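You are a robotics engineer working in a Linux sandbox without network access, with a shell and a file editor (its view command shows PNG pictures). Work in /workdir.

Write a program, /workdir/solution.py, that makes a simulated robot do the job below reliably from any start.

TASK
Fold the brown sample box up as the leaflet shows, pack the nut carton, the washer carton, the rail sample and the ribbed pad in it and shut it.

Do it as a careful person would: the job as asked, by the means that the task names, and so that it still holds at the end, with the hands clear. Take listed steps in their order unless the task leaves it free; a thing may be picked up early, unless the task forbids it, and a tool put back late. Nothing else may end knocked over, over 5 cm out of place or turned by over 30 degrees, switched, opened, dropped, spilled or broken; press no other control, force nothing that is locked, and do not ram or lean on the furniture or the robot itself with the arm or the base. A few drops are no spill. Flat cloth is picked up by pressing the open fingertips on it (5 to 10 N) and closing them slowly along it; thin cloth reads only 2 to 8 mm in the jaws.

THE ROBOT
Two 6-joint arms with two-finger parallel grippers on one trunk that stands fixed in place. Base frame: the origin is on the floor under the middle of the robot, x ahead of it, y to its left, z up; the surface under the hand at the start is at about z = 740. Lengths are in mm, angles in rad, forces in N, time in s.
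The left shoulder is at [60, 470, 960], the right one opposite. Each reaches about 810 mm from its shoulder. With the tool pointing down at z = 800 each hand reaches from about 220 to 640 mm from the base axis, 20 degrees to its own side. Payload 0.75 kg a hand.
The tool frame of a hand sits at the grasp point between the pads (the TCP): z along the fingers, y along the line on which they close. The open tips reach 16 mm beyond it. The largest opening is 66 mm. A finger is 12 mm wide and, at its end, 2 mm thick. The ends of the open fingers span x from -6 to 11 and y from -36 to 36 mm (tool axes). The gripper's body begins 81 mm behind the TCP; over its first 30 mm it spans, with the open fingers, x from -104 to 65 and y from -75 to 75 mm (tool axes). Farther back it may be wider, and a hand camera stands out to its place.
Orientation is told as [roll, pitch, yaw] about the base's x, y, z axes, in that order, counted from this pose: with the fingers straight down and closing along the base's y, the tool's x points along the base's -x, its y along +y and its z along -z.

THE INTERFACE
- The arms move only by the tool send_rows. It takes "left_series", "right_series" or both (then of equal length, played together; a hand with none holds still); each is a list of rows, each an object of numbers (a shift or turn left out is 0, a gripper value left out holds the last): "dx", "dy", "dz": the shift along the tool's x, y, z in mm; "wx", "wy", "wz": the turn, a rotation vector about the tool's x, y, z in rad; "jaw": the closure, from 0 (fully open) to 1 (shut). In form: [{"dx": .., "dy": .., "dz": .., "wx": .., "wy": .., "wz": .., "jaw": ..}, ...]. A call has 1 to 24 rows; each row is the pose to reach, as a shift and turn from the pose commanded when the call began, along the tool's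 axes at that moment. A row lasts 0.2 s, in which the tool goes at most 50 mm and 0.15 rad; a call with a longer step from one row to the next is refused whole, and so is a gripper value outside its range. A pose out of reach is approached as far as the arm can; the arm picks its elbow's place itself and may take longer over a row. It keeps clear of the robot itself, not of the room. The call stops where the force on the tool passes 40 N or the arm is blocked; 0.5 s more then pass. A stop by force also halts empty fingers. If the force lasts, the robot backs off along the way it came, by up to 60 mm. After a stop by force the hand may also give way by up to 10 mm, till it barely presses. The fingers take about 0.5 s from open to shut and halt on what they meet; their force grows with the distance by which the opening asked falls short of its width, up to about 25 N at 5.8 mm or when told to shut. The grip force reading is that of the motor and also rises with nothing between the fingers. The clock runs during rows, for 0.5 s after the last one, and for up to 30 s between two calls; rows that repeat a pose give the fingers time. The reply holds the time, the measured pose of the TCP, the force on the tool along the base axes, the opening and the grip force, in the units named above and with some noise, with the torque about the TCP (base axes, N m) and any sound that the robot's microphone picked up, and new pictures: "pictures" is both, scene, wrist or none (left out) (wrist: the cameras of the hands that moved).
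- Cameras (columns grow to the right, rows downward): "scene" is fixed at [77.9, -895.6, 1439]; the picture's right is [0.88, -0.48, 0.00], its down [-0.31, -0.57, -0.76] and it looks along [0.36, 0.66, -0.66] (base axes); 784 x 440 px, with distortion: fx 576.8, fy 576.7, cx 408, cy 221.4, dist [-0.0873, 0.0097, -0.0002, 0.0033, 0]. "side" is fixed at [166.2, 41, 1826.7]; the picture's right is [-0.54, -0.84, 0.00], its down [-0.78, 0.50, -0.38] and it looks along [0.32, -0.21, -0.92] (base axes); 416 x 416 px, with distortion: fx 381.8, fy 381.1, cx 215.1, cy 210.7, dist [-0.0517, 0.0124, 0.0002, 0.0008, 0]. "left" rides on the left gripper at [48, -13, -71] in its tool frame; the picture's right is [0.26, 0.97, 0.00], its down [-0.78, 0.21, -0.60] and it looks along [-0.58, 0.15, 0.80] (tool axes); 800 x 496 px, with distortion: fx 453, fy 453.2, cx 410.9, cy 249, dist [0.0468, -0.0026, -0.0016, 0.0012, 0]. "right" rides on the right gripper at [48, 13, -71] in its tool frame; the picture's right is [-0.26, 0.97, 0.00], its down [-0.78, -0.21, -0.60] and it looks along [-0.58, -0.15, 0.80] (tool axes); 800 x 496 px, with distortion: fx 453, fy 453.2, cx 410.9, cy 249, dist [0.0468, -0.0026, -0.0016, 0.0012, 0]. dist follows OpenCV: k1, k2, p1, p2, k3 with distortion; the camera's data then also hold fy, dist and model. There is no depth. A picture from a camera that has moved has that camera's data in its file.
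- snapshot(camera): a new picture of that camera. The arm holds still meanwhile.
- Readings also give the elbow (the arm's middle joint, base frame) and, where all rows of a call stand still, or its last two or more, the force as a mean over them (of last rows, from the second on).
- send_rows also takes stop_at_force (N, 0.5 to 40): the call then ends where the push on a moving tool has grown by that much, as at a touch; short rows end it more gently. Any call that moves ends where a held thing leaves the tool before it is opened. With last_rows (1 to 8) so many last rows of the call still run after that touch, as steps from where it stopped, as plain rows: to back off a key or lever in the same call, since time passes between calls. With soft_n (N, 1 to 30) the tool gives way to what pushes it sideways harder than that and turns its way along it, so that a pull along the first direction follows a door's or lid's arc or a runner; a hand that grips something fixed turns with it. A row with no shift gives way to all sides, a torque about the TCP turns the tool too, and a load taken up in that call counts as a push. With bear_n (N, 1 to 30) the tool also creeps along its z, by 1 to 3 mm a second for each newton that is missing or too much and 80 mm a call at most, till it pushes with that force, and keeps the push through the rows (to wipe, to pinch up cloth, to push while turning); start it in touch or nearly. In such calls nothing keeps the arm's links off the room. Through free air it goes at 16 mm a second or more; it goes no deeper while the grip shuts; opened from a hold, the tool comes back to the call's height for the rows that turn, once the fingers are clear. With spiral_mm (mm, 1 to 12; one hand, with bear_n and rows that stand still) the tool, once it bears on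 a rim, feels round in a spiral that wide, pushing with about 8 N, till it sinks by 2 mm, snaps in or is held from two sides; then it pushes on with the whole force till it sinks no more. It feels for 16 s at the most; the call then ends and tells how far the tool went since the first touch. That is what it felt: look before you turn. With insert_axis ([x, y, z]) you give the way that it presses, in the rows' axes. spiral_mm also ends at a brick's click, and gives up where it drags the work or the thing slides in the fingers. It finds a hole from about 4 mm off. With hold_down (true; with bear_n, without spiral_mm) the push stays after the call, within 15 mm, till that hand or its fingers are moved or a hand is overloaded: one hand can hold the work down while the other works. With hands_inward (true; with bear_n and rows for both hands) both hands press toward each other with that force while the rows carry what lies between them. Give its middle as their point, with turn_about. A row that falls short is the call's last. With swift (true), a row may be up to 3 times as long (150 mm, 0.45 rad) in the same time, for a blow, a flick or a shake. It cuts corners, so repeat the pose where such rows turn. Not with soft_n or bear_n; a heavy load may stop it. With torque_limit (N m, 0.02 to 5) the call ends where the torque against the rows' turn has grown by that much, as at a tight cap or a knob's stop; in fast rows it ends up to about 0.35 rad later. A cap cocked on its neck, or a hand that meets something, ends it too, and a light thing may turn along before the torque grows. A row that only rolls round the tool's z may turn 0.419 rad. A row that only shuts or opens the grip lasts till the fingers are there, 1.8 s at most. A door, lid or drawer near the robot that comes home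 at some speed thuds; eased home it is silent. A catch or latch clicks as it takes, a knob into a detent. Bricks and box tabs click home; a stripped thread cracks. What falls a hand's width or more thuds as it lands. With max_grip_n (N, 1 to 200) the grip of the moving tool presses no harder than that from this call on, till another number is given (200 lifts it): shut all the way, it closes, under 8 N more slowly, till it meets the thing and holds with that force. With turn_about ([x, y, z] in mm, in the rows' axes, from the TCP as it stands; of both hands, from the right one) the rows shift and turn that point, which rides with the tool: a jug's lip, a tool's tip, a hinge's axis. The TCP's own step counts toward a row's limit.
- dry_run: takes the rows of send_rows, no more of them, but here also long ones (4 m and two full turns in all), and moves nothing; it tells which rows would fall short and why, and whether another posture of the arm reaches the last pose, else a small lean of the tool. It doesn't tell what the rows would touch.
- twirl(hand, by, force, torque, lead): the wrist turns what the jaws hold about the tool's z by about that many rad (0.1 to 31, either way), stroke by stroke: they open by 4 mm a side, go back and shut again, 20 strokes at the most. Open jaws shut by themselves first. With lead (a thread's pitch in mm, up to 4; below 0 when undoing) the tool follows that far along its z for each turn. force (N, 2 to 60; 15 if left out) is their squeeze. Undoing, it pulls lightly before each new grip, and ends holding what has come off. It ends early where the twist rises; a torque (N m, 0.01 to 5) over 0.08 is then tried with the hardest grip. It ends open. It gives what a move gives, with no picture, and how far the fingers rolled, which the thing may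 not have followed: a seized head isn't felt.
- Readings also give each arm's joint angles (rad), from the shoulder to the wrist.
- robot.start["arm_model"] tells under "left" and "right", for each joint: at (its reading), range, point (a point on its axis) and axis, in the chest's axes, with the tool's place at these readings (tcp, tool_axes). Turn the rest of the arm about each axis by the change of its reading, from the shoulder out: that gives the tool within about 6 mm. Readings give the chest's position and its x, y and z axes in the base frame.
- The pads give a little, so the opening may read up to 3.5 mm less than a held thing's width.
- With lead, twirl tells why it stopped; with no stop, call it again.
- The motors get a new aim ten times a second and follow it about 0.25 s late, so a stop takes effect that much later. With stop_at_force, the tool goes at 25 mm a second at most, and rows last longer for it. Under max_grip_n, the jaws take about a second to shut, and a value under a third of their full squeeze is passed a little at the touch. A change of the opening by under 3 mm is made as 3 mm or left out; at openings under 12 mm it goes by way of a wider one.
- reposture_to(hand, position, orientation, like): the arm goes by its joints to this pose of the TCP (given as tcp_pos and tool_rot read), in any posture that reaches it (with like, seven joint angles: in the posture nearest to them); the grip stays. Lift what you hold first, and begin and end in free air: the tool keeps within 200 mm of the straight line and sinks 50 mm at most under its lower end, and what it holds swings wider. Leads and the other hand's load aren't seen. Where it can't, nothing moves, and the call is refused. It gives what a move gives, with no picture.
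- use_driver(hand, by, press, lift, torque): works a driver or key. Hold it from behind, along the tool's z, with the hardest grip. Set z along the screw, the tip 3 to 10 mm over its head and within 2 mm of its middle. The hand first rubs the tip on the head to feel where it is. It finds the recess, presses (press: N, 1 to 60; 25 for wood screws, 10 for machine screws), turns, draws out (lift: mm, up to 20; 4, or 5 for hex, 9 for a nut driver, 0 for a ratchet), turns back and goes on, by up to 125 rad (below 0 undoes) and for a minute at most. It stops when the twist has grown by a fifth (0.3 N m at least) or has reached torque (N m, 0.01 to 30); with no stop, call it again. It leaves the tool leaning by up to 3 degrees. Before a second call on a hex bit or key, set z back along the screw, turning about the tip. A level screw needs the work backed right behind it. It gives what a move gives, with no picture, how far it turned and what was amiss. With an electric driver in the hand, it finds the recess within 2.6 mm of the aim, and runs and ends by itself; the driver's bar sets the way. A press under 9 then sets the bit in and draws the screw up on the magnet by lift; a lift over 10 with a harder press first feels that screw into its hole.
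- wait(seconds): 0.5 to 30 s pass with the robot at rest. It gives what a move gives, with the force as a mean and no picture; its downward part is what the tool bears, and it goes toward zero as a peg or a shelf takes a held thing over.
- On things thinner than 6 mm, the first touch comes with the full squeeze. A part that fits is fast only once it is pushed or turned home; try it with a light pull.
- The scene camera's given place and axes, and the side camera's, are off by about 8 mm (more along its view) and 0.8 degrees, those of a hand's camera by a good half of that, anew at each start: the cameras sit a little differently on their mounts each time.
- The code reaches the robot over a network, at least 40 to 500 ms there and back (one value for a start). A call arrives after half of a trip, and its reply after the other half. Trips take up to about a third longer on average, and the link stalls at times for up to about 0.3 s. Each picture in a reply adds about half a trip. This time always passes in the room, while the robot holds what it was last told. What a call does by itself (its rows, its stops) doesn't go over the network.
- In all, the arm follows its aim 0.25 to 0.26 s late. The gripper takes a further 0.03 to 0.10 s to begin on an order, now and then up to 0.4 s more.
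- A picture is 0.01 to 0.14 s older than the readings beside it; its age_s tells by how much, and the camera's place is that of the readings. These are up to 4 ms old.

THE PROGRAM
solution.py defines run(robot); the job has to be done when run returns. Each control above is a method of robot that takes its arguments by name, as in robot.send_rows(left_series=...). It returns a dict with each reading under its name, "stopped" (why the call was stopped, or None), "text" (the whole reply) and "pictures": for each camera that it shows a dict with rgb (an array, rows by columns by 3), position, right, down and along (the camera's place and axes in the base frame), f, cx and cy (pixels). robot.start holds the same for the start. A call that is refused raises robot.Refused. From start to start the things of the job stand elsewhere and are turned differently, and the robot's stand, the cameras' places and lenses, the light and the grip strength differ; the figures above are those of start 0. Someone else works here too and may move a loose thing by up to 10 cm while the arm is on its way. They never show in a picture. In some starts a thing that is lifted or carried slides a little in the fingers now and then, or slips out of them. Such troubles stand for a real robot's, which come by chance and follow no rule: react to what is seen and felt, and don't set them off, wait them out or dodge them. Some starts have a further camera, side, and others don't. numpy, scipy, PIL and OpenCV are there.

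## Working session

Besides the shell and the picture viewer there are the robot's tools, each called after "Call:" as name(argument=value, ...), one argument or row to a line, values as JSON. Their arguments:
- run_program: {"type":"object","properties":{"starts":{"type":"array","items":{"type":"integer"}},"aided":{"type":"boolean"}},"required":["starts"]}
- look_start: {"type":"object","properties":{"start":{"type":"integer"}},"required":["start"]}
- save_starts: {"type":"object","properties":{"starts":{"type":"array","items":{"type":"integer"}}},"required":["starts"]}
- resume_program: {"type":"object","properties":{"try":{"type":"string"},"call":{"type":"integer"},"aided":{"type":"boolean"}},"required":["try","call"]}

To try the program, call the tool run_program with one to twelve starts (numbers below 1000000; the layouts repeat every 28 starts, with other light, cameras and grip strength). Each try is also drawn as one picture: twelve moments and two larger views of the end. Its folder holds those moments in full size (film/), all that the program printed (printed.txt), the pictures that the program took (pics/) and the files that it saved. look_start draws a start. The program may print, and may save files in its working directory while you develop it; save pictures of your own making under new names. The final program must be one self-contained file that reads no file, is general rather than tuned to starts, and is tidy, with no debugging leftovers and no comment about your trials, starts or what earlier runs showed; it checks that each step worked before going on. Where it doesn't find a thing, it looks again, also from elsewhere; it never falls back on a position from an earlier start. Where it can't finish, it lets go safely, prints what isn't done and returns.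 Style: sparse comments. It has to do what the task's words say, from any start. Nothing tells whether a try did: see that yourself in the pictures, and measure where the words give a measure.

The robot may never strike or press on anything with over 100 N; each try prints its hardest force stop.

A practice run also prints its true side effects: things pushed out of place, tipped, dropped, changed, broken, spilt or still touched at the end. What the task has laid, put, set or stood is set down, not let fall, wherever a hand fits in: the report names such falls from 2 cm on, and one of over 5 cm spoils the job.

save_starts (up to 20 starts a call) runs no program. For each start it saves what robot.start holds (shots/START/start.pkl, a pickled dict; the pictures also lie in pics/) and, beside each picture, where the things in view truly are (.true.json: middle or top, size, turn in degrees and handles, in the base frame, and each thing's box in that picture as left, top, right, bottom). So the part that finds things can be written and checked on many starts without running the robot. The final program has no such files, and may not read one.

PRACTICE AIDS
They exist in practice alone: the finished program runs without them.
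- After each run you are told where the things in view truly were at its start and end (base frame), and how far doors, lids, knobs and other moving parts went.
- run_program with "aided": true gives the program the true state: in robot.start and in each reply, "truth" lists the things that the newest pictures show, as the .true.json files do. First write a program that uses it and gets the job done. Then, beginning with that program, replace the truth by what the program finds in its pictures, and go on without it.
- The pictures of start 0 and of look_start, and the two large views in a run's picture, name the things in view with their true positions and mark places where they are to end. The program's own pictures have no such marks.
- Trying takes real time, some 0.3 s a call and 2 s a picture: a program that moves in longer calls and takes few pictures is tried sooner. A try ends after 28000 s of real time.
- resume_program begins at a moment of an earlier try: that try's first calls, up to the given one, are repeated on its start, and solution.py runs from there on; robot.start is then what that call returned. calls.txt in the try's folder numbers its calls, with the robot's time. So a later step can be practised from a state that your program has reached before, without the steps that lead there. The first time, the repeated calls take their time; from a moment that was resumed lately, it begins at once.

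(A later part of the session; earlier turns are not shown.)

```bash
cd /workdir; cat src/g_fold.py
```

```text
    # ------------------------------------------------------------ folding

    def hold(self, hand, u, v, axes, width):
        """Press the box down on the table."""
        self.move({hand: [Way((u, v, 90), axes, width, NO_FORCE, 0), Way((u, v, 10))]})
        self.press(hand, u, v)

    def press(self, hand, u, v):
        self.move({hand: [Way((u, v, CARD)), Way(force=-8 * Z)]}, step=3)
        self.bear_down(hand, 25)
        self.holder = hand

    def bracing(self, hand, push):
        """The waypoint at which a holding hand adds that push to its pressing."""
        return Way(force=hand.force[2] * Z + push)

    def lift(self, hand, hinge, out, length, axes, finger, top, squeezes, effort):
        """Raise a flat panel by pressing a finger's pad against its cut edge."""
        if self.off_place() > 28:
            raise Trouble('the box has slid away')
        holder, edge, top, (first, last) = hand.mate, hinge + length * out, top + 4 * effort, squeezes
        self.move({hand: [Way(edge + 6 * out + 75 * Z, axes, OPEN, NO_FORCE, finger), Way(edge + 6 * out + 10 * Z)]})
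        shift = self.touch(hand, edge + 4 * out)
        self.move({hand: [Way(edge + shift, force=-first * out - 2 * Z)],
                   holder: [self.bracing(holder, 9.5 * out)]}, step=2)
        steps = np.linspace((3, 2, first), (top, 2 + (first - last) / 2, last), 12)
        self.move({hand: [arc(hinge + shift, out, a, length, *forces) for a, *forces in steps]}, step=length / 16)
        self.move({hand: [Way(edge + 7 * out + 0.85 * length * np.sin(np.radians(top)) * Z, force=NO_FORCE)],
                   holder: [self.bracing(holder, 0)]}, step=8)
        self.rise(hand, 70)

    def bend(self, hand, hinge, out, length, axes, width, finger, seconds, angle):
        """Reach under a raised panel and push it past its place, since the card springs back."""
        under = [hinge + a * out + z * Z for a, z in ((length + 7, 0.62 * length), (length + 7, 7.5), (length - 2, 7.5),
                                                      (0.78 * length, 0.33 * length), (0.49 * length, 0.58 * length))]
        radius = 0.74 * length
        self.move({hand: [Way(under[0] + 50 * Z, axes, width, NO_FORCE, finger), Way(under[0])]})
        self.move({hand: [Way(at) for at in under[1:]]}, step=6)
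        self.move({hand: [arc(hinge, out, a, radius, 3) for a in np.linspace(65, angle, 7)]}, step=6)
        if seconds:
            self.arms.wait(seconds)
        ways = [arc(hinge, out, a, radius) for a in np.linspace(angle - 10, 0.5 * angle - 8, 4)]
        self.move({hand: ways + [Way(hinge + 0.75 * length * out + 78 * Z)]}, step=10)

    def fold(self, hand, name, view, lift_it, bend_it, angle, least):
        """Lift and bend a panel, harder each time, till it stays at the least angle asked for."""
        lifts, bends, low = 0, 0, True
        while self.angles[name] < least:
            if lifts + bends == 2 * TRIES:
                raise Trouble(f'the {name if isinstance(name, str) else name[0]} does not stay folded')
            low = self.angles[name] < (20 if low else 40)
            self.unsure = [name] + [other for other in PANELS if PANELS[other].parent == name and not low]
            if low and lift_it:
                lift_it(effort=min(lifts, 3))
                lifts += 1
            else:
                bend_it(min(angle + 3 * bends ** 2, angle + 20, 170))
                bends += 1
            self.look(hand, view)

    def hold_floor(self, hand, v=22):
        """Hold the floor with one hand, after the other has made way."""
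        sign = 1 if hand is self.aft else -1
        self.stand_clear()
        self.move({self.fore: [FRONT_VIEW], self.aft: [LID_VIEW]})
        self.hold(hand, 0, v * sign, tool(90, 0, (26.5 + v / 4) * sign), 20)

    def fold_sides(self):
        self.hold_floor(self.aft)
        self.look(self.fore, FRONT_VIEW)
        for s in (1, -1):
            hinge, axes = PANELS['side', s].hinge, tool(90, 8 * s, -16 - 6 * s)
            self.fold(self.fore, ('side', s), SIDE_VIEWS[s],
                      partial(self.lift, self.fore, hinge - 5 * V, s * U, 48.6, axes, -s, 60, (12, 12)),
                      partial(self.bend, self.fore, hinge - 40 * V, s * U, 48.6, axes, OPEN, -s, 15), 153 + 4 * s, 83)

    def push_ear(self, hand, s, end, past):
        corner, axes = np.array([100 * s, 73.3 * end, 0]), tool(90, 3 * s, 30 * end)

        def way(angle, push=0.0, radius=42, height=13):
            along, round_ = heading(angle, end * V, -s * U), heading(angle + 90, end * V, -s * U)
            at = corner + radius * along + height * Z - 4 * abs(np.sin(np.radians(angle))) * round_
            return Way(at, axes, OPEN, push * round_, -s)

        self.move({hand: [way(-40, 0, 47, 80), way(-40, 0, 47)]})
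        self.move({hand: [way(a, min(a / 40, 3)) for a in np.linspace(0, past, 10)]}, step=7)
        self.arms.wait(8)
        self.move({hand: [way(90), way(50), way(50, 0, 50, 75)]}, step=12)
        # Turning the ear in bends its side outward a little.
        self.move({hand: [Way((125 * s, 40 * end, 75)), Way((125 * s, 40 * end, 30))]})
        self.move({hand: [Way((96 * s, 40 * end, 30), force=-2 * s * U)]}, step=5)
        self.move({hand: [Way((115 * s, 40 * end, 30), force=NO_FORCE), Way((115 * s, 40 * end, 80))]}, step=8)

    def fold_ears(self):
        """A back ear that sticks out over the back wall would jam it."""
        for hand, end, kind, view in ((self.fore, -1, 'front ear', FRONT_VIEW), (self.aft, 1, 'back ear', BACK_VIEW)):
            if not hand.mate.force.any():
                self.hold_floor(hand.mate)
                self.look(hand, view)
            for s in (-1, 1):
                past, least = (135, 77) if end < 0 else (136 + 7 * s, 83)
                self.fold(hand, (kind, s), view, None, partial(self.push_ear, hand, s, end), past, least)

    def raise_front(self):
        """Stand the front panel up, crease its top and let it spring back."""
        hand, holder, hinge = self.fore, self.aft, PANELS['front wall'].hinge
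        self.move({hand: [Way((0, -190, 80), tool(0, 0, -30), OPEN, NO_FORCE, -1),
                          Way((0, -188, 12), tool(0, 0, -45))]})
        shift = self.touch(hand, (0, -186, 0))
        self.move({hand: [Way((0, -185, 4) + shift, force=NO_FORCE), Way((0, -163, 4) + shift)]}, step=8)
        steps = ((10, 86), (25, 85), (40, 84), (55, 76), (70, 72), (80, 72), (90, 72))
        self.move({hand: [arc(hinge, -V, a, r, 2) for a, r in steps], holder: [self.bracing(holder, -2 * V)]}, step=7)
        self.move({hand: [Way((0, -69, 71), force=(0, 7, -3)), Way((0, -60, 65), force=(0, 7, -6))],
                   holder: [self.bracing(holder, -5 * V)]}, step=3)
        # Pressed against the ears, the wall would swing them under the inner wall; so the rest is done from above.
        steps = ((-64, 62, 45, 7), (-62, 55, 42, 9), (-60, 48, 36, 10), (-57, 41, 30, 10))
        self.move({hand: [Way((0, v, z), tool(0, 0, -lean), force=-press * Z) for v, z, lean, press in steps],
                   holder: [self.bracing(holder, 0)]}, step=2.5)
        self.arms.wait(5)
        self.move({hand: [Way((0, -60, 55), force=NO_FORCE), Way((0, -70, 68)), Way((0, -100, 68)), Way((0, -135, 55)),
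                          Way((0, -160, 70))]}, step=8)
        self.angles['front wall'] = 50

    def roll_front(self):
        """Roll the inner wall over the ears between the two fingers."""
        hand, holder, hinge = self.fore, self.aft, PANELS['front wall'].hinge
        self.move({hand: [Way((0, -165, 75), tool(0, 0, -45), OPEN, NO_FORCE, -1), Way((0, -135, 25))]})
        steps = ((35, 42, 45, 0), (55, 42, 46, 3), (65, 42, 48, 3), (76, 41, 50, 3), (87, 40, 50, 3))
        self.move({hand: [arc(hinge, -V, a, r, push)._replace(axes=tool(0, 0, -lean)) for a, r, lean, push in steps],
                   holder: [self.bracing(holder, -2 * V)]}, step=5)
        if hand.astray() > 6.5:
            raise Trouble('the finger has slid up the front wall')
        steps = ((38, 46, 46, 2, 0), (30, 28, 44, 1, 2), (21, 14, 40, 1, 3), (13, 4, 36, 1, 3))
        for z, lean, width, push, press in steps:
            self.move({hand: [Way((0, -79, z), tool(0, 0, -lean), width, (0, push, -press))]}, step=4, twist=0.07)

    def latch_front(self):
        """Pinch the tabs over their slots, lifting them off the floor, then ease the pinch so that they can drop in."""
        hand, holder = self.fore, self.aft
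        for lean in (0, 5, -6, 8):
            self.move({hand: [Way((0, -79, 9), tool(0), min(hand.opening + 8, 34), -2 * Z, -1)],
                       holder: [self.bracing(holder, 3 * V)]}, step=4, twist=0.07, hold=1, max_grip_n=200)
            self.move({hand: [Way((0, -73, 13), width=10, force=2 * Z, finger=0),
                              Way((0, -73, 16), width=0, force=3 * Z)]}, step=2, hold=6)
            if hand.opening < 12:
                self.move({hand: [Way()]}, hold=2, max_grip_n=5)
                self.move({hand: [Way((0, -74, 11), tool(0, 0, lean), force=-4 * Z)]}, step=2, twist=0.05, hold=4)
            if self.arms.clicks >= 2:
                break
        self.move({hand: [Way(width=30, force=NO_FORCE)], holder: [self.bracing(holder, 0)]}, hold=2, max_grip_n=200)
        self.rise(hand, 95)

    def fold_front(self):
        hand = self.fore
        self.hold_floor(self.aft, 33)
        for tries in range(3 * TRIES):
            clicked, raised, before = self.arms.clicks >= 2, self.angles['front wall'] > 20, self.box
            self.angles.update({'wall top': 80, 'inner wall': 99} if clicked else {'inner wall': 9 * raised})
            self.unsure = ['front wall'] if clicked else ['front wall', 'wall top']
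            self.look(hand, FRONT_VIEW if clicked else FRONT_VIEW._replace(at=(0, -210, 150)))
            # A half-raised wall blurs the fit, and the other hand has held the box still.
            if tries and raised and not clicked and norm(before.gap(self.box)[:2]) < 9:
                self.box = before
            wall, top = self.angles['front wall'], self.angles['wall top']
            if wall > 82 and clicked:
                self.angles['front wall'] = 90
                return
            if wall < 20 and top < 10:
                self.lift(hand, -126.1 * V, -V, 50, tool(0, 0, -12), -1, 48, (12, 3), min(tries, 3))
            elif wall < 82 and top < 38:
                self.raise_front()
            else:
                self.roll_front()
                self.latch_front()
        raise Trouble('the front wall does not latch')

    def lift_flap(self, top, squeeze, effort):
        self.lift(self.aft, PANELS['flap'].hinge, V, FLAP, tool(0, 0, 8), 1, top, (12, squeeze), effort)

    def raise_lid(self):
        """Slide a finger under the lid, and stand the back wall up by it."""
        hand, holder = self.aft, self.fore
        self.move({hand: [Way((0, 325, 200), tool(0, 0, 38), OPEN, NO_FORCE, 1), Way((0, 322, 90)),
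                          Way((0, 319, 12), tool(0, 0, 45))]})
        shift = self.touch(hand, (0, 317, 0))
        self.move({hand: [Way((0, 316, 3) + shift, force=NO_FORCE), Way((0, 295, 3) + shift), Way((0, 262, 6))],
                   holder: [self.bracing(holder, 2 * V)]}, step=7)
        steps = ((12, 4), (20, 8), (30, 12), (45, 17), (60, 17), (75, 17), (85, 17), (90, 17))
        self.move({hand: [lid_way(wall, lid, 125, length=LID + FLAP) for wall, lid in steps],
                   holder: [self.bracing(holder, 0)]}, step=10)
        self.move({hand: [lid_way(75, 10, 125, 0), lid_way(60, 0, 125, 0),
                          Way((0, 245, 190)), Way((0, 330, 225))]}, step=12)

    def fold_back(self):
        """The flat lid gives no hold, so its rim is first curled up by a finger's thickness."""
        fore, aft = self.fore, self.aft
        self.stand_clear()
        self.move({aft: [LID_VIEW], fore: [Way((0, 0, 130), tool(90, 0, -20), 40)]})
        if self.angles['back wall'] < 20 and self.angles['flap'] < 13:
            self.hold(fore, 0, 150, tool(90, 0, -41), 58)
            self.look(aft, LID_VIEW)
            self.fold(aft, 'flap', LID_VIEW, partial(self.lift_flap, 42, 6), None, 0, 13)
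            self.rise(fore, 100)
        self.move({fore: [Way((0, 0, 130), tool(90, 0, -15)), Way((0, -10, 130), tool(-90, 0, -15))]})
        self.hold(fore, 0, -15, tool(-90, 0, -15), 50)
        self.look(aft, LID_VIEW)
        if self.angles['back wall'] < 20:
            self.unsure = ['back wall', 'lid']
            self.raise_lid()
            self.look(aft, LID_VIEW)
        if self.angles['back wall'] < 20:
            raise Trouble('the back wall does not stay up')

    def tip_back(self):
        """Press the lid down on the table; the light tray tips up, and the back wall's fold stays as it is."""
        fore, hinge = self.fore, PANELS['back wall'].hinge + CARD * Z
        swing = [Way(hinge + 81 * heading(slope, V, Z)) for slope in (55, 42, 30, 20, 12, 5)]
        if self.angles['floor'] > 15:
            self.move({fore: [Way((0, 158, 170), tool(90, 0, -38)), Way((0, 158, 10))]})
        else:
            self.move({fore: [Way((0, 70, 150), tool(90, 0, -38)), Way((0, 105, 90))]})
            self.unsure = ['floor', 'back wall', 'lid']
            self.move({fore: swing}, step=5)
        self.press(fore, 0, 158)
        self.angles.update({'floor': 31, 'back wall': 0, 'lid': 0})
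        self.unsure = []
        self.look(self.aft, LID_VIEW)

    def tip_forward(self):
        """Lead the lid up by its flap, which lies loosely between the fingers, till the tray stands again."""
        fore, aft, flap = self.fore, self.aft, self.angles['flap']

        def on_flap(slope, radius, width):
            hinge = PANELS['back wall'].hinge + HINGE_Z * Z + (WALL + LID) * heading(slope, V, Z)
            return Way(hinge + radius * heading(slope + flap, V, Z), tool(0, 0, 90 - slope - flap), width, NO_FORCE, 0)

        self.move({aft: [on_flap(0, 110, 30), on_flap(0, 55, 30)]})
        self.move({aft: [on_flap(0, 24, 30), on_flap(0, 20, 11)]}, step=7)
        self.rise(fore, 170)
        self.angles.update({'floor': 0, 'back wall': 35})
        self.unsure = ['floor', 'back wall', 'lid']
        self.move({fore: [FRONT_VIEW]})
        self.move({aft: [on_flap(slope, 20, 11) for slope in range(5, 41, 5)]}, step=8, twist=0.05)
        self.move({aft: [on_flap(37, 22, 30), on_flap(37, 70, 30),
                         AFT_STAND_BACK._replace(axes=tool(0, 0, 20))]}, step=15)
        self.look(fore, FRONT_VIEW)
        if self.angles['floor'] > 15:
            raise Trouble('the tray has not come down again')
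        self.angles['floor'] = 0

    def fold_wings(self):
        """Turn the wings and the flap in while the table backs the lid."""
        fore, aft = self.fore, self.aft
        self.rise(fore, 170)
        self.move({aft: [LID_VIEW], fore: [Way((0, -10, 190), tool(90, 0, -15), 50)]})
        if self.unsure:
            self.look(aft, LID_VIEW)
        self.tip_back()
        for s in (1, -1):
            hinge, axes = PANELS['wing', s].hinge, tool(90, 3 * s, 24)
            self.fold(aft, ('wing', s), WING_VIEWS[s],
                      partial(self.lift, aft, hinge + 182 * V, s * U, 39.6, axes, -s, 69 - 9 * s, (12, 10 + 2 * s)),
                      partial(self.bend, aft, hinge + 218 * V, s * U, 39.6, axes, OPEN, -s, 8), 159, 88)
        # A flap that is bent only part way presses on the front wall, and that keeps the lid shut.
        self.fold(aft, 'flap', LID_VIEW, partial(self.lift_flap, 60, 12),
                  partial(self.bend, aft, PANELS['flap'].hinge, V, FLAP, tool(0, 0, 22), 30, 1, 0), 115, 51)
        self.tip_forward()

    def tuck_lid(self):
        """Swing the lid over from behind, and guide its flap in behind the front wall."""
        fore, aft = self.fore, self.aft

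        def behind(wall, lid, radius):
            return lid_way(wall, lid, radius)._replace(axes=tool(90, 0, 55 - 0.15 * max(lid - 10, 0)))

        start = lid_way(25, 0, 122, 0).at
        self.move({aft: [Way((0, 330, 225), tool(90, 0, 55), 50, NO_FORCE, 0),
                         Way(start + 70 * V + 40 * Z), Way(start)],
                   fore: [Way((0, -70, 110), tool(-90, 0, -35), 60, NO_FORCE, 0), Way((0, -70, 57))]})
        self.move({fore: [Way((0, -70, 51), force=-3 * Z)]}, step=3)
        self.bear_down(fore, 14)
        self.move({aft: [behind(50, 8, 122), behind(70, 10, 122), behind(85, 12, 110), behind(90, 30, 85)]}, step=10)
        self.move({aft: [behind(90, 42, 70), behind(90, 54, 60)]}, step=6)
        self.move({fore: [Way(force=NO_FORCE), Way((0, -85, 62)), Way((0, -130, 95)),
                          Way((0, -130, 150), tool(0, 0, -10), 42, finger=1)]})
        self.move({aft: [behind(90, 58, 60)]}, step=8)
        self.move({fore: [Way((0, -22, 162))]})
        self.move({fore: [corner_way(50, 62, 0), corner_way(60, 62, 0)]}, step=6)
        self.move({aft: [Way((0, 40, 100), force=NO_FORCE), Way((0, 100, 70), tool(90, 0, 35)), Way((0, 100, 38))]})
        self.move({aft: [Way((0, 81, 38), force=-V)]}, step=4)
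        for lid, flap, push in ((63, 80, 1), (66, 95, 2), (70, 105, 2.5), (75, 105, 2.5), (79, 102, 2.5)):
            self.move({fore: [corner_way(lid, flap, push)], aft: [Way(force=-(push + 0.5) * V)]}, step=3, twist=0.07)
        self.move({fore: [Way((0, -44, 74), tool(0, 0, -12), 48, -Z)], aft: [Way(force=-V)]}, step=10)

    def shut(self):
        fore, aft = self.fore, self.aft
        self.look(fore, FRONT_VIEW)
        if self.angles['lid'] < 72:
            self.unsure = ['back wall', 'lid']
            self.tuck_lid()
        else:
            self.move({fore: [Way((0, -44, 125), tool(0, 0, -12), 48, NO_FORCE, 1), Way((0, -44, 90))]})
        self.move({fore: [Way((0, -46, 51), force=-5 * Z)]}, step=4)
        self.arms.wait(10)
        if aft.force.any():
            self.move({aft: [Way((0, 100, 45), force=NO_FORCE), Way((0, 250, 150))]}, step=15)
        self.rise(fore, 110)
        self.angles['flap'], self.unsure = 86, ['back wall', 'lid']
        self.look(fore, FRONT_VIEW)
        if self.angles['back wall'] + self.angles['lid'] < 173:
            raise Trouble('the lid does not stay shut')

    # ------------------------------------------------------------ the whole job

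    def let_go(self):
        """Set down what is held, take the pressure off and lift both hands."""
        self.arms.wait(0.5)
        if self.angles['back wall'] > 10:
            self.unsure = self.unsure or ['back wall', 'lid']
        if self.held:
            hand, item, origin, axes, _ = self.held
            if self.holding():
                self.arms.move(TABLE, {hand: [Way(width=GRIP_WIDTH)]})
                self.carry(origin, axes, CARD * self.in_box(item))
            else:
                self.fallen.add(item)
                self.set_place(item, Sighting(Frame(*hand.aim[0][:2]), item.size, 0))
        self.held = None
        if self.holder and self.holder.aim[0][2] < TABLE_Z + 12:
            self.bear_down(self.holder, 18)
        for hand in sorted(self.arms.hands, key=lambda hand: hand is self.holder):
            self.arms.move(TABLE, {hand: [Way(force=NO_FORCE, finger=0)]})
            if hand.width < OPEN - 1 and hand.opening > hand.width + 1.5:
                self.arms.move(TABLE, {hand: [Way(width=min(hand.opening + 12, OPEN))]}, hold=3, max_grip_n=200)
            if hand.aim[0][2] < TABLE_Z + 100:
                self.arms.move(TABLE, {hand: [Way(TABLE.local(hand.aim[0] - 60 * hand.aim[1][:, 2]))]}, step=12)
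            self.rise(hand, 130)
            if hand.astray() > 11:
                hand.infer_command(1)
                hand.aim = hand.tip()
                self.rise(hand, 130)
            hand.infer_command(0.5)

    def attempt(self, name, step):
        for _ in range(TRIES):
            try:
                step()
                return True
            except self.troubles as trouble:
                print(f'{name}: {trouble}')
            for _ in range(2):
                with suppress(*self.troubles):
                    self.let_go()
                    break
        return False

    def steps(self):
        return [('find the box', self.find_things), ('slide the flat box within reach', self.place_blank),
                ('fold the sides up', self.fold_sides), ('turn the ears in', self.fold_ears),
                ('roll the front wall over', self.fold_front), ('fold the back wall up', self.fold_back),
                ('turn the wings and the flap in', self.fold_wings),
                *((f'pack the {item.name}', partial(self.pack, item)) for item in ITEMS),
                ('shut the lid', self.shut)]


def run(robot):
    job = Job(robot)
    steps = job.steps()
    for k, (name, step) in enumerate(steps):
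        if not job.attempt(name, step):
            print('Not done:', ', '.join(name for name, _ in steps[k:]))
            return
    print('The box is folded, packed and shut.')
```

```bash
cd /workdir; cat src/f_job.py
```

```text
# ---------------------------------------------------------------- the job

# Where both arms reach every crease, for a lid that points to the left.
WORK_POSE = (402.0, -45.0, np.radians(-8))
# Tip and leans for the right hand; the left one mirrors them.
SURVEY = (((400, -140, 280), (-80, 0, -20)), ((440, -350, 300), (0, 0, 0)), ((300, -330, 300), (0, 10, 0)),
          ((330, -130, 290), (0, 5, -10)), ((400, -260, 280), (90, 0, -10)), ((470, -300, 250), (150, -20, -5)))
SURVEY_SHIFTS = (0, 0, 0), (40, -30, 30), (-30, -10, 40)
# Views of the blank in the box frame, for the hand at its front wall and the hand at its lid.
FORE_VIEWS = (((30, -150, 150), (90, 0, 10)), ((40, -20, 110), (90, 8, -25)), ((-60, -130, 130), (0, 0, -15)),
              ((0, -40, 140), (-90, 0, -25)))
AFT_VIEWS = (((0, 250, 150), (90, 0, 25)), ((40, 170, 130), (80, 0, 35)), ((-60, 220, 130), (0, 0, 25)),
             ((0, 260, 160), (-90, 0, 10)))
FRONT_VIEW = Way((-20, -160, 210), tool(90, 0, 3), OPEN, NO_FORCE, 0)
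LID_VIEW = Way((20, 240, 210), tool(90, 0, 33), OPEN, NO_FORCE, 0)
SIDE_VIEWS = {s: FRONT_VIEW._replace(at=(60 * s - 10, -175, 165)) for s in (1, -1)}
BACK_VIEW = LID_VIEW._replace(at=(45, 170, 215))
WING_VIEWS = {s: LID_VIEW._replace(at=(40 * s + 20, 210, 220)) for s in (1, -1)}
STAND_BACK = Way((0, -260, 170), tool(90), OPEN, NO_FORCE, 0)
AFT_STAND_BACK = Way((-30, 330, 225), tool(-90, 0, 20))
OVER_LID = 225.0
# The part of the floor that the fingers reach and the lid's wings and flap leave free, and each item's place in it.
INSIDE_MIDDLE, INSIDE_HALF = np.array([(0, 3), (67, 59.5)])
SLOTS = {'nut carton': (46, 12), 'washer carton': (-46, 27), 'rail sample': (0, 18), 'ribbed pad': (-43, -36)}
TRIES = 4
Held = namedtuple('Held', 'hand item origin axes offset')


def arc(hinge, out, angle, radius, push=0.0, squeeze=0.0):
    """The waypoint on a panel's outer face, pushing it round its hinge and squeezing it toward the hinge."""
    along, round_ = heading(angle, out, Z), heading(angle + 90, out, Z)
    return Way(hinge + HINGE_Z * (Z - round_) + radius * along, force=push * round_ - squeeze * along)


def lid_way(wall, lid, radius, push=1.0, length=LID):
    """The waypoint on the lid's outside; under a low lid the finger meets it at its far edge."""
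    hinge, slope = PANELS['back wall'].hinge + WALL * heading(wall, V, Z), wall + lid
    if slope >= 45:
        return arc(hinge, V, slope, radius, push)
    way = arc(hinge, V, slope, length, push)
    return way._replace(at=way.at - (length - radius) * heading(45, V, Z))


def corner_way(lid, flap, push):
    """One finger on the lid and the other on its flap."""
    upper = lid_way(90, lid, 123).at
    hinge = PANELS['back wall'].hinge + WALL * Z + LID * heading(90 + lid, V, Z)
    span = upper - arc(hinge, V, 90 + lid + flap, 24).at
    return Way(upper, tool(0, 0, -np.degrees(np.arctan2(span[2], span[1]))), norm(span), (0, push, -0.5), 1)


class Job:
    """The fore hand works on the front wall's side of the box, the aft hand on the lid's side."""

    def __init__(self, robot):
        self.arms, self.troubles = Arms(robot), (Trouble, robot.Refused)
        self.calibration = Calibration(self.arms.hands)
        self.box = self.fore = self.aft = self.holder = None
        self.angles, self.unsure = dict.fromkeys(PANELS, 0.0), []
        self.free = np.zeros(MAP_X.shape, bool)
        self.places, self.packed, self.fallen, self.held = {}, [], set(), None

    def move(self, paths, **options):
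        self.arms.move(self.box, paths, **options)

    def rise(self, hand, height):
        """Let off the force and go straight up, if the hand is lower."""
        at = TABLE.local(hand.aim[0])
        self.arms.move(TABLE, {hand: [Way(force=NO_FORCE, finger=0), Way((*at[:2], max(at[2], height)))]}, step=20)

    def bear_down(self, hand, force):
        """Make up the pressure of a hand that touches, going by what it feels."""
        self.arms.move(TABLE, {hand: [Way(force=hand.force - (force - hand.felt[2]) * Z)]})

    def touch(self, hand, at):
        """Come down on the table; gives the shift that makes the touch a light one."""
        self.move({hand: [Way(at), Way(force=-2 * Z)]}, step=3)
        return np.clip((hand.felt[2] - 10) / 3.5, -2, 8) * Z

    # ------------------------------------------------------------ finding the things

    def survey(self, shift=(0, 0, 0)):
        views = []
        for hand in self.arms.hands:
            self.rise(hand, 240)
        for at, leans in SURVEY:
            paths = {hand: [Way(np.add(at, shift) * [1, hand.side, 1], Frame(flip=hand.side).tool(tool(*leans)), OPEN)]
                     for hand in self.arms.hands}
            self.arms.move(TABLE, paths, step=40, hold=1)
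            views += [self.arms.view(hand) for hand in self.arms.hands]
        return views

    def calibrate(self, views):
        """Refine the calibration and the pose of the blank; tells whether both hands saw it."""
        calibration, known = self.calibration, len(self.calibration.sightings)
        self.box = find_blank(views)
        calibration.frames.append(self.box)
        for spans in ((60, 40, 25, 12, 6, 4), (24, 12, 6, 3), (8, 4, 3)):
            del calibration.sightings[known:]
            good = {view.hand for view in views if calibration.add_blank(view, spans)}
            self.box = calibration.solve()
        return len(good) == 2

    def find_things(self):
        for shift in SURVEY_SHIFTS:
            views = self.survey(shift)
            for view in views:
                self.calibration.add_fingers(view)
            if not self.calibrate(views):
                continue
            self.fore, self.aft = (self.arms.right, self.arms.left)[::self.box.flip]
            self.free |= sum(view.top_down(view.table) > 0.9 for view in views) > 0
            for item in ITEMS:
                self.note_item(item, views)
            if len(self.places) == len(ITEMS):
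                break
        if self.fore is None:
            raise Trouble('the flat box was not found')

    def note_item(self, item, views, near=None, radius=0):
        """Note where the pictures show the item; near where it has fallen, it may stand on its edge."""
        length, width, height = item.size
        for size in (item.size, (length, height, width))[:1 + (item in self.fallen and near is not None)]:
            sightings = [sight_item(view, item, size, partial(hidden_by_box, view, self.box, self.angles), near, radius)
                         for view in views]
            if any(sightings):
                self.set_place(item, max(filter(None, sightings), key=lambda s: s.score))
                return True
        return False

    def set_place(self, item, sighting):
        if item in self.places:
            old = self.places[item]
            self.free |= footprint(old.frame, [outline(old.size, 12)]) > 0
        self.places[item] = sighting

    def room(self, item):
        """How far each cell of the table is from everything but this item and the flat box."""
        own = self.places[item]
        taken = ~(self.free | (blank_print(self.box) | footprint(own.frame, [outline(own.size, 14)]) > 0))
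        taken = cv2.morphologyEx(taken.astype(np.uint8), cv2.MORPH_OPEN, np.ones((3, 3)))
        for other, place in self.places.items():
            if other != item:
                taken |= footprint(place.frame, [outline(place.size)])
        return distance_to(taken)

    def look(self, hand, way):
        """Measure the box's pose and hinge angles from about this waypoint."""
        for shift in ((0, 0, 0), (-40, 0, 50), (30, 0, 100)):
            self.move({hand: [way._replace(at=np.add(way.at, shift))]}, hold=1)
            view = self.arms.view(hand)
            state = locate_box(view, self.box, self.angles, self.unsure)
            if state:
                (self.box, self.angles), self.unsure = state, []
                return view
        raise Trouble('the box is not where it was')

    # ------------------------------------------------------------ handling the samples

    def in_box(self, item):
        spot = self.box.local(self.places[item].frame.origin)
        return self.angles['front wall'] > 45 and (abs(spot[:2]) < (95, 76)).all()

    def hand_for(self, item):
        if self.in_box(item):
            return self.fore
        return self.arms.left if self.places[item].frame.pose[1] > 0 else self.arms.right

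    def packing_lean(self, hand):
        return 20 if hand is self.aft else 5

    def grasp_for(self, item, lid_up):
        hand, place = self.hand_for(item), self.places[item]
        in_way = lid_up and partial(lid_in_way, self.work_frame())
        if self.in_box(item):
            in_way = partial(walls_in_way, self.box, place.size[1])
        return choose_grasp(hand, place, self.packing_lean(hand), self.room(item), in_way)

    def travel(self, hand, at, axes, height, **options):
        """Go to a point given in the base frame, at no less than that height, and over the lid if it is in the way."""
        here, there = TABLE.local(hand.aim[0]), TABLE.local(at)
        height = max(here[2], there[2], height)
        if self.angles['back wall'] > 10:
            track = self.box.local(TABLE.point(np.linspace(here, there, 20)))
            if (abs(track[:, :2] - (0, 165)) < (190, 95)).all(1).any() and norm((there - here)[:2]) > 60:
                height = max(height, OVER_LID)
        ways = [Way((*here[:2], height), finger=0), Way((*there[:2], height), axes), Way(there)]
        self.arms.move(TABLE, {hand: ways}, **options)

    def make_way(self, hand):
        """Take the other hand out of this one's way to the box."""
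        other = hand.mate
        if self.angles['back wall'] > 10 and norm(self.box.local(other.aim[0])[:2]) < 250:
            way = STAND_BACK if other is self.fore else AFT_STAND_BACK
            self.travel(other, self.box.point(way.at), self.box.tool(way.axes), 120)

    def search(self, item):
        """Look for an item that is not where it was: from above that place first, then all over the table."""
        if item in self.places:
            hand, near = self.hand_for(item), self.places[item].frame.origin
            outward = unit((near - hand.shoulder) * [1, 1, 0])
            self.make_way(hand)
            for swing in (0, 0.9):
                facing = turn((np.arctan2(outward[1], outward[0]) + swing * hand.side) * Z)
                self.travel(hand, near - 110 * facing[:, 0] + 250 * Z, facing @ tool(0), 250, hold=1)
                if self.note_item(item, [self.arms.view(hand)], near, 220):
                    return
        if not any(self.note_item(item, self.survey(shift)) for shift in SURVEY_SHIFTS):
            raise Trouble(f'the {item.name} was not found')

    def locate(self, item):
        if item not in self.places or not self.places[item].score:
            self.search(item)

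    def approach(self, item):
        """Come down over the item till two looks agree on where it lies; gives the hand and the grasp."""
        self.locate(item)
        for tries in range(2 * TRIES):
            hand, grasp = self.hand_for(item), self.grasp_for(item, self.angles['back wall'] > 10)
            self.make_way(hand)
            self.arms.move(TABLE, {hand: [Way(width=OPEN)]})
            self.travel(hand, grasp.tip + grasp.axes @ HOVER, grasp.axes, 90, hold=1)
            grasp = self.follow(hand, item, grasp, 20)
            if grasp and self.in_box(item):
                self.arms.move(TABLE, {hand: [Way(TABLE.local(grasp.tip + 65 * Z), grasp.axes)]}, step=15)
            elif grasp:
                self.arms.move(TABLE, {hand: [Way(TABLE.local(grasp.tip + grasp.axes @ CLOSE_BY), grasp.axes)]},
                               step=15, hold=1)
                grasp = self.follow(hand, item, grasp, 8) if tries < TRIES else grasp
            if grasp:
                return hand, grasp
        raise Trouble(f'the {item.name} could not be approached')

    def follow(self, hand, item, grasp, tolerance):
        """Look at the item again and shift the grasp with it; None if it lies farther off than that."""
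        before = self.places[item]
        if not self.note_item(item, [self.arms.view(hand)], before.frame.origin, 130):
            self.search(item)
            return None
        change = before.frame.gap(self.places[item].frame)
        swing = wrap(change[2], np.pi / 2 if before.size[0] == before.size[1] else np.pi)
        if norm(change[:2]) > tolerance or abs(swing) > tolerance / 45 or before.size != self.places[item].size:
            return None
        tip = grasp.tip + [*change[:2], 0]
        return Grasp(tip, hand.lean_in(tip, turn(swing * Z) @ grasp.axes), grasp.strain)

    def grip(self, hand, item, grasp):
        place = self.places[item]
        at, width = TABLE.local(grasp.tip) + CARD * Z * self.in_box(item), place.size[1]
        opening = min(width + 12, OPEN) if self.in_box(item) else OPEN
        self.arms.move(TABLE, {hand: [Way(at + 22 * Z, width=opening), Way(at)]}, step=6, hold=1)
        self.arms.move(TABLE, {hand: [Way(width=GRIP_WIDTH)]}, hold=4)
        tip, axes = hand.tip()
        self.held = Held(hand, item, place, grasp.axes, axes.T @ ((grasp.tip - tip) * [1, 1, 0]) * [1, 0, 1])
        self.check_held()
        self.arms.move(TABLE, {hand: [Way(at + 38 * Z)]}, step=10, carrying=True)
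        self.check_held()

    def holding(self):
        return self.held and any(-5 < self.held.hand.opening - width < 12 for width in self.held.item.size[1:])

    def check_held(self):
        if not self.holding():
            raise Trouble(f'the {self.held.item.name} is not in the fingers')

    def set_down(self, target, floor=0.0):
        """Lower the held item till it rests at the target, let go and draw back."""
        hand, item, _, _, offset = self.held
        at = TABLE.local(target.frame.point(grip_point(target) + floor * Z) - hand.aim[1] @ offset)
        self.arms.move(TABLE, {hand: [Way(at + 26 * Z)]}, step=12, hold=1, carrying=True)
        self.check_held()
        self.arms.move(TABLE, {hand: [Way(at + 22 * Z), Way(at + 10 * Z)]}, step=6, carrying=True)
        self.arms.move(TABLE, {hand: [Way(at), Way(force=-2 * Z)]}, step=4, hold=1)
        self.arms.move(TABLE, {hand: [Way(width=min(hand.opening + 10, OPEN))]}, hold=3)
        self.held = None
        self.set_place(item, target)
        self.arms.move(TABLE, {hand: [Way(at + 25 * Z, force=NO_FORCE), Way(at + 70 * Z)]}, step=10)

    def carry(self, target, axes, floor=0.0):
        """Carry the held item low over the table, rising only where the box asks for it."""
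        hand = self.held.hand
        if floor:
            track = np.linspace(hand.aim[0], target.frame.point(50 * Z), 30)
            low = track[(abs(self.box.local(track)[:, :2] - (0, 95)) > (200, 255)).any(1)]
            if len(low):
                self.arms.move(TABLE, {hand: [Way(TABLE.local(low[-1]))]}, step=25, carrying=True)
        height = 88 if floor or self.in_box(self.held.item) else 45
        self.travel(hand, target.frame.point(height * Z), axes, height, step=25, carrying=True)
        self.set_down(target, floor)

    def work_frame(self):
        x, y, yaw = WORK_POSE
        return Frame(x, y * self.box.flip, yaw * self.box.flip, self.box.flip)

    def off_place(self):
        """How far the box is from the working place, by its shift or by how far its turn swings the lid."""
        gap = self.box.gap(self.work_frame())
        return max(norm(gap[:2]), 200 * abs(gap[2]))

    def slide_frames(self):
        gap = self.box.gap(self.work_frame())
        return [self.box.moved(t * gap) for t in np.linspace(0, 1, 9)]

    def box_distance(self):
        """How far each cell of the table is from the box and from its way to the working place."""
        return distance_to(sum(map(blank_print, self.slide_frames())))

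    def edge_distance(self):
        table = np.zeros(MAP_X.shape, np.uint8)
        fill_hull(table, np.argwhere(cv2.erode(self.free.astype(np.uint8), np.ones((9, 9))))[:, ::-1])
        return distance_to(1 - table)

    def needs_parking(self, item):
        place = self.places[item]
        in_the_way = self.box_distance()[cells(place.frame.point(edge_points(place.size)))].min() < 26
        return in_the_way or self.grasp_for(item, True).strain > 5

    def parking(self, hand, item, grasp):
        """A free spot near by, clear of the box and easy to reach, and the tool's axes there."""
        place, room, box = self.places[item], self.room(item), self.box_distance()
        spots = np.stack([MAP_X, MAP_Y, np.full_like(MAP_X, TABLE_Z)], -1)[::2, ::2].reshape(-1, 3)
        reach = hand.radius(spots)
        spots = spots[(reach > 300) & (reach < 560) & (spots[:, 1] * hand.side < -60) & (spots[:, 0] > 290)]
        options, in_way, inland = [], partial(lid_in_way, self.work_frame()), self.edge_distance()[cells(spots)]
        for swing in np.radians([0, 30, -30, 60, -60, 90, -90]):
            body = cells(spots[:, None] + edge_points(place.size) @ (turn(swing * Z) @ place.frame.axes).T)
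            fingers = cells(spots[:, None] + np.outer([-42, 42], turn(swing * Z) @ grasp.axes[:, 1]))
            slack = np.min([room[body].min(1) - 16, box[body].min(1) - 34, room[fingers].min(1) - 8], 0)
            merit = slack.clip(max=12) + 0.07 * inland.clip(max=150)
            merit -= 0.04 * norm(spots - place.frame.origin, axis=1) + 2 * abs(swing)
            options += [(merit[k], spots[k], swing) for k in np.argsort(-merit)[:240:6] if slack[k] > -10]
        for _, spot, swing in sorted(options, key=lambda option: -option[0]):
            axes = turn(swing * Z) @ grasp.axes
            q, parked = hand.joints(spot, axes), place._replace(frame=Frame(*spot[:2], place.frame.pose[2] + swing))
            if (q[4] > 0.2 and abs(q[5]) < 2.8 and abs(q[5] - hand.joints(*grasp[:2])[5]) < 2.5
                    and clearance(spot, axes, TABLE, PLATFORM) > 10
                    and choose_grasp(hand, parked, self.packing_lean(hand), room, in_way).strain < 1):
                return parked, axes
        raise Trouble(f'there is no free spot for the {item.name}')

    def park(self, hand, item, grasp):
        parked, axes = self.parking(hand, item, grasp)
        self.grip(hand, item, grasp)
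        self.carry(parked, axes)

    def clear_way(self):
        """Set the samples that lie in the box's way, or are hard to reach, on a better spot."""
        for item in ITEMS:
            if item in self.places and self.needs_parking(item):
                for _ in range(TRIES):
                    hand, grasp = self.approach(item)
                    if not self.needs_parking(item):
                        break
                    self.park(hand, item, grasp)
                self.rise(hand, 150)

    def gap_in_box(self, item, spots, half):
        """How far a rectangle with these half sides keeps from the packed items, for each spot in the box."""
        gaps = [np.full(len(spots), 99.0)]
        for other in self.packed:
            if other != item:
                points = self.box.local(self.places[other].frame.point(edge_points(self.places[other].size)))
                gaps.append((abs(spots[:, None] - points[:, :2]) - half).max(2).min(1))
        return np.min(gaps, 0)

    def slot(self, item):
        """The item's own place in the box, shifted as far as the packed items ask."""
        size, (u, v) = self.places[item].size, SLOTS[item.name]
        half = np.array([size[1], size[0]]) / 2
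        spots = np.mgrid[-66:67:2.0, -66:67:2.0].reshape(2, -1).T + INSIDE_MIDDLE
        rim = (INSIDE_HALF - half - abs(spots - INSIDE_MIDDLE)).min(1)
        gap = np.minimum(self.gap_in_box(item, spots, half), self.gap_in_box(item, spots, (half[0] + 8, 8)) + 4)
        shift = norm(spots - INSIDE_MIDDLE - (u, v * self.box.flip), axis=1)
        merit = np.minimum(np.minimum(gap, 10), rim + 10) - 0.1 * shift
        place = self.box.point((*spots[merit.argmax()], 0))
        return self.places[item]._replace(frame=Frame(*place[:2], self.box.pose[2] + np.pi / 2))

    def lies_well(self, item):
        """Whether the item lies in the box, clear of the others and of the lid's wings and flap."""
        place = self.places[item]
        points = self.box.local(place.frame.point(edge_points(place.size)))[:, :2]
        inner = [self.places[other].frame.local(self.box.point(np.pad(points, ((0, 0), (0, 1)))))
                 for other in self.packed]
        overlaps = [(np.divide(self.places[other].size[:2], 2) - abs(p[:, :2])).min(1).max()
                    for other, p in zip(self.packed, inner)]
        return (abs(points - INSIDE_MIDDLE) < INSIDE_HALF + (13, 7)).all() and max(overlaps, default=0) < 6

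    def within_grip(self, item):
        return self.grasp_for(item, True).strain < 45

    def put_in(self, item):
        for _ in range(TRIES):
            hand, grasp = self.approach(item)
            if grasp.strain <= 5 or self.in_box(item):
                break
            self.park(hand, item, grasp)
        else:
            raise Trouble(f'the {item.name} cannot be gripped squarely')
        target, sign = self.slot(item), 1 if hand is self.aft else -1
        self.grip(hand, item, grasp)
        self.carry(target, self.box.tool(tool(-90 * sign, 0, sign * self.packing_lean(hand))), CARD)

    def pack(self, item):
        if self.unsure:
            self.make_way(self.fore)
            self.look(self.fore, FRONT_VIEW)
        self.locate(item)
        if not self.in_box(item) or item in self.fallen and self.within_grip(item):
            self.put_in(item)
        for tries in range(TRIES):
            self.make_way(self.fore)
            self.rise(self.fore, 120)
            spot = self.box.local(self.places[item].frame.origin)
            view = self.look(self.fore, Way(spot + [0, -45, 130], tool(90, 0, -5), OPEN))
            if not self.note_item(item, [view], self.box.origin, 130):
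                self.search(item)
            # What lies untidily but cannot be gripped again is left for the lid to tell.
            if self.in_box(item) and (self.lies_well(item) or tries > 1 or not self.within_grip(item)):
                self.packed.append(item)
                return
            self.put_in(item)
        raise Trouble(f'the {item.name} is not in the box')

    # ------------------------------------------------------------ bringing the blank within reach

    def drag(self):
        """Slide the box to the working place under the fingertips of both hands."""
        frames = self.slide_frames()
        edge = max(MAP_X[self.free.sum(1) > 60].min() + 45, 285)
        spots = {self.fore: [(u, v) for v in (-152, -100, -55, 0) for u in (0, 55, -55)],
                 self.aft: [(u, v) for v in (245, 220, 195, 165) for u in (0, 40, 70, -60)]}
        if any(self.angles.values()):
            spots = {self.fore: [(0, 30)], self.aft: [(0, 220)]}
        down, touch, slide, up = {}, {}, {}, {}
        for hand, sign in ((self.fore, -1), (self.aft, 1)):
            tracks = [np.array([TABLE.local(frame.point((u, v, CARD))) for frame in frames]) for u, v in spots[hand]]
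            track = max(tracks, key=lambda p: min(p[0, 0], p[-1, 0], edge) + 0.5 * min(hand.radius(p[0]), 340))
            axes = max((frames[-1].tool(tool(90, 0, lean * sign)) for lean in (15, 5, -8)),
                       key=lambda axes: min(0.45, *(hand.joints(p, axes)[4] for p in TABLE.point(track))))
            pulls = 5 * unit(np.gradient(track, axis=0))
            self.rise(hand, 90)
            down[hand] = [Way(track[0] + 90 * Z, axes, 10, NO_FORCE, 0), Way(track[0] + 10 * Z)]
            touch[hand] = [Way(track[0]), Way(force=-5 * Z)]
            slide[hand] = list(zip(track, pulls))
            up[hand] = [Way(force=NO_FORCE), Way(track[-1] + 15 * Z)]
        self.arms.move(TABLE, down)
        self.arms.move(TABLE, touch, step=4, hold=1)
        for hand in touch:
            # Close to its shoulder the arm is stiff, and would press too hard once it moves.
            self.bear_down(hand, min(hand.radius(hand.aim[0]) / 24, 16))
        presses = {hand: hand.force for hand in slide}
        self.arms.move(TABLE, {hand: [Way(p, force=presses[hand] + pull) for p, pull in slide[hand]] for hand in slide},
                       step=20, hold=2)
        self.arms.move(TABLE, {hand: [Way(force=presses[hand])] + up[hand] for hand in up}, step=8)
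        self.free |= blank_print(self.box) * (MAP_X > edge - 45) > 0
        self.box = frames[-1]

    def view_blank(self, count):
        views = []
        for hand in self.arms.hands:
            self.rise(hand, 90)
        for (fore_at, fore_leans), (aft_at, aft_leans) in zip(FORE_VIEWS[:count], AFT_VIEWS):
            self.move({self.fore: [Way(fore_at, tool(*fore_leans), OPEN)],
                       self.aft: [Way(aft_at, tool(*aft_leans), OPEN)]}, hold=1)
            views += [self.arms.view(hand) for hand in self.arms.hands]
        if not self.calibrate(views):
            self.calibrate(self.survey())

    def place_blank(self):
        for _ in range(6):
            if self.off_place() < 9:
                break
            self.clear_way()
            self.drag()
            self.view_blank(1)
        if self.off_place() > 25:
            raise Trouble('the flat box could not be brought within reach')
        self.clear_way()
        self.view_blank(4)

    def stand_clear(self):
        """Lift both hands, and slide the box back if the folding has shifted it."""
        for _ in range(TRIES):
            for hand in self.arms.hands:
                self.rise(hand, 100)
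            if self.off_place() < 16 or self.angles['back wall'] > 10:
                return
            self.drag()
            for hand in self.arms.hands:
                self.rise(hand, 100)
            self.move({self.aft: [LID_VIEW]})
            self.look(self.fore, FRONT_VIEW)
```

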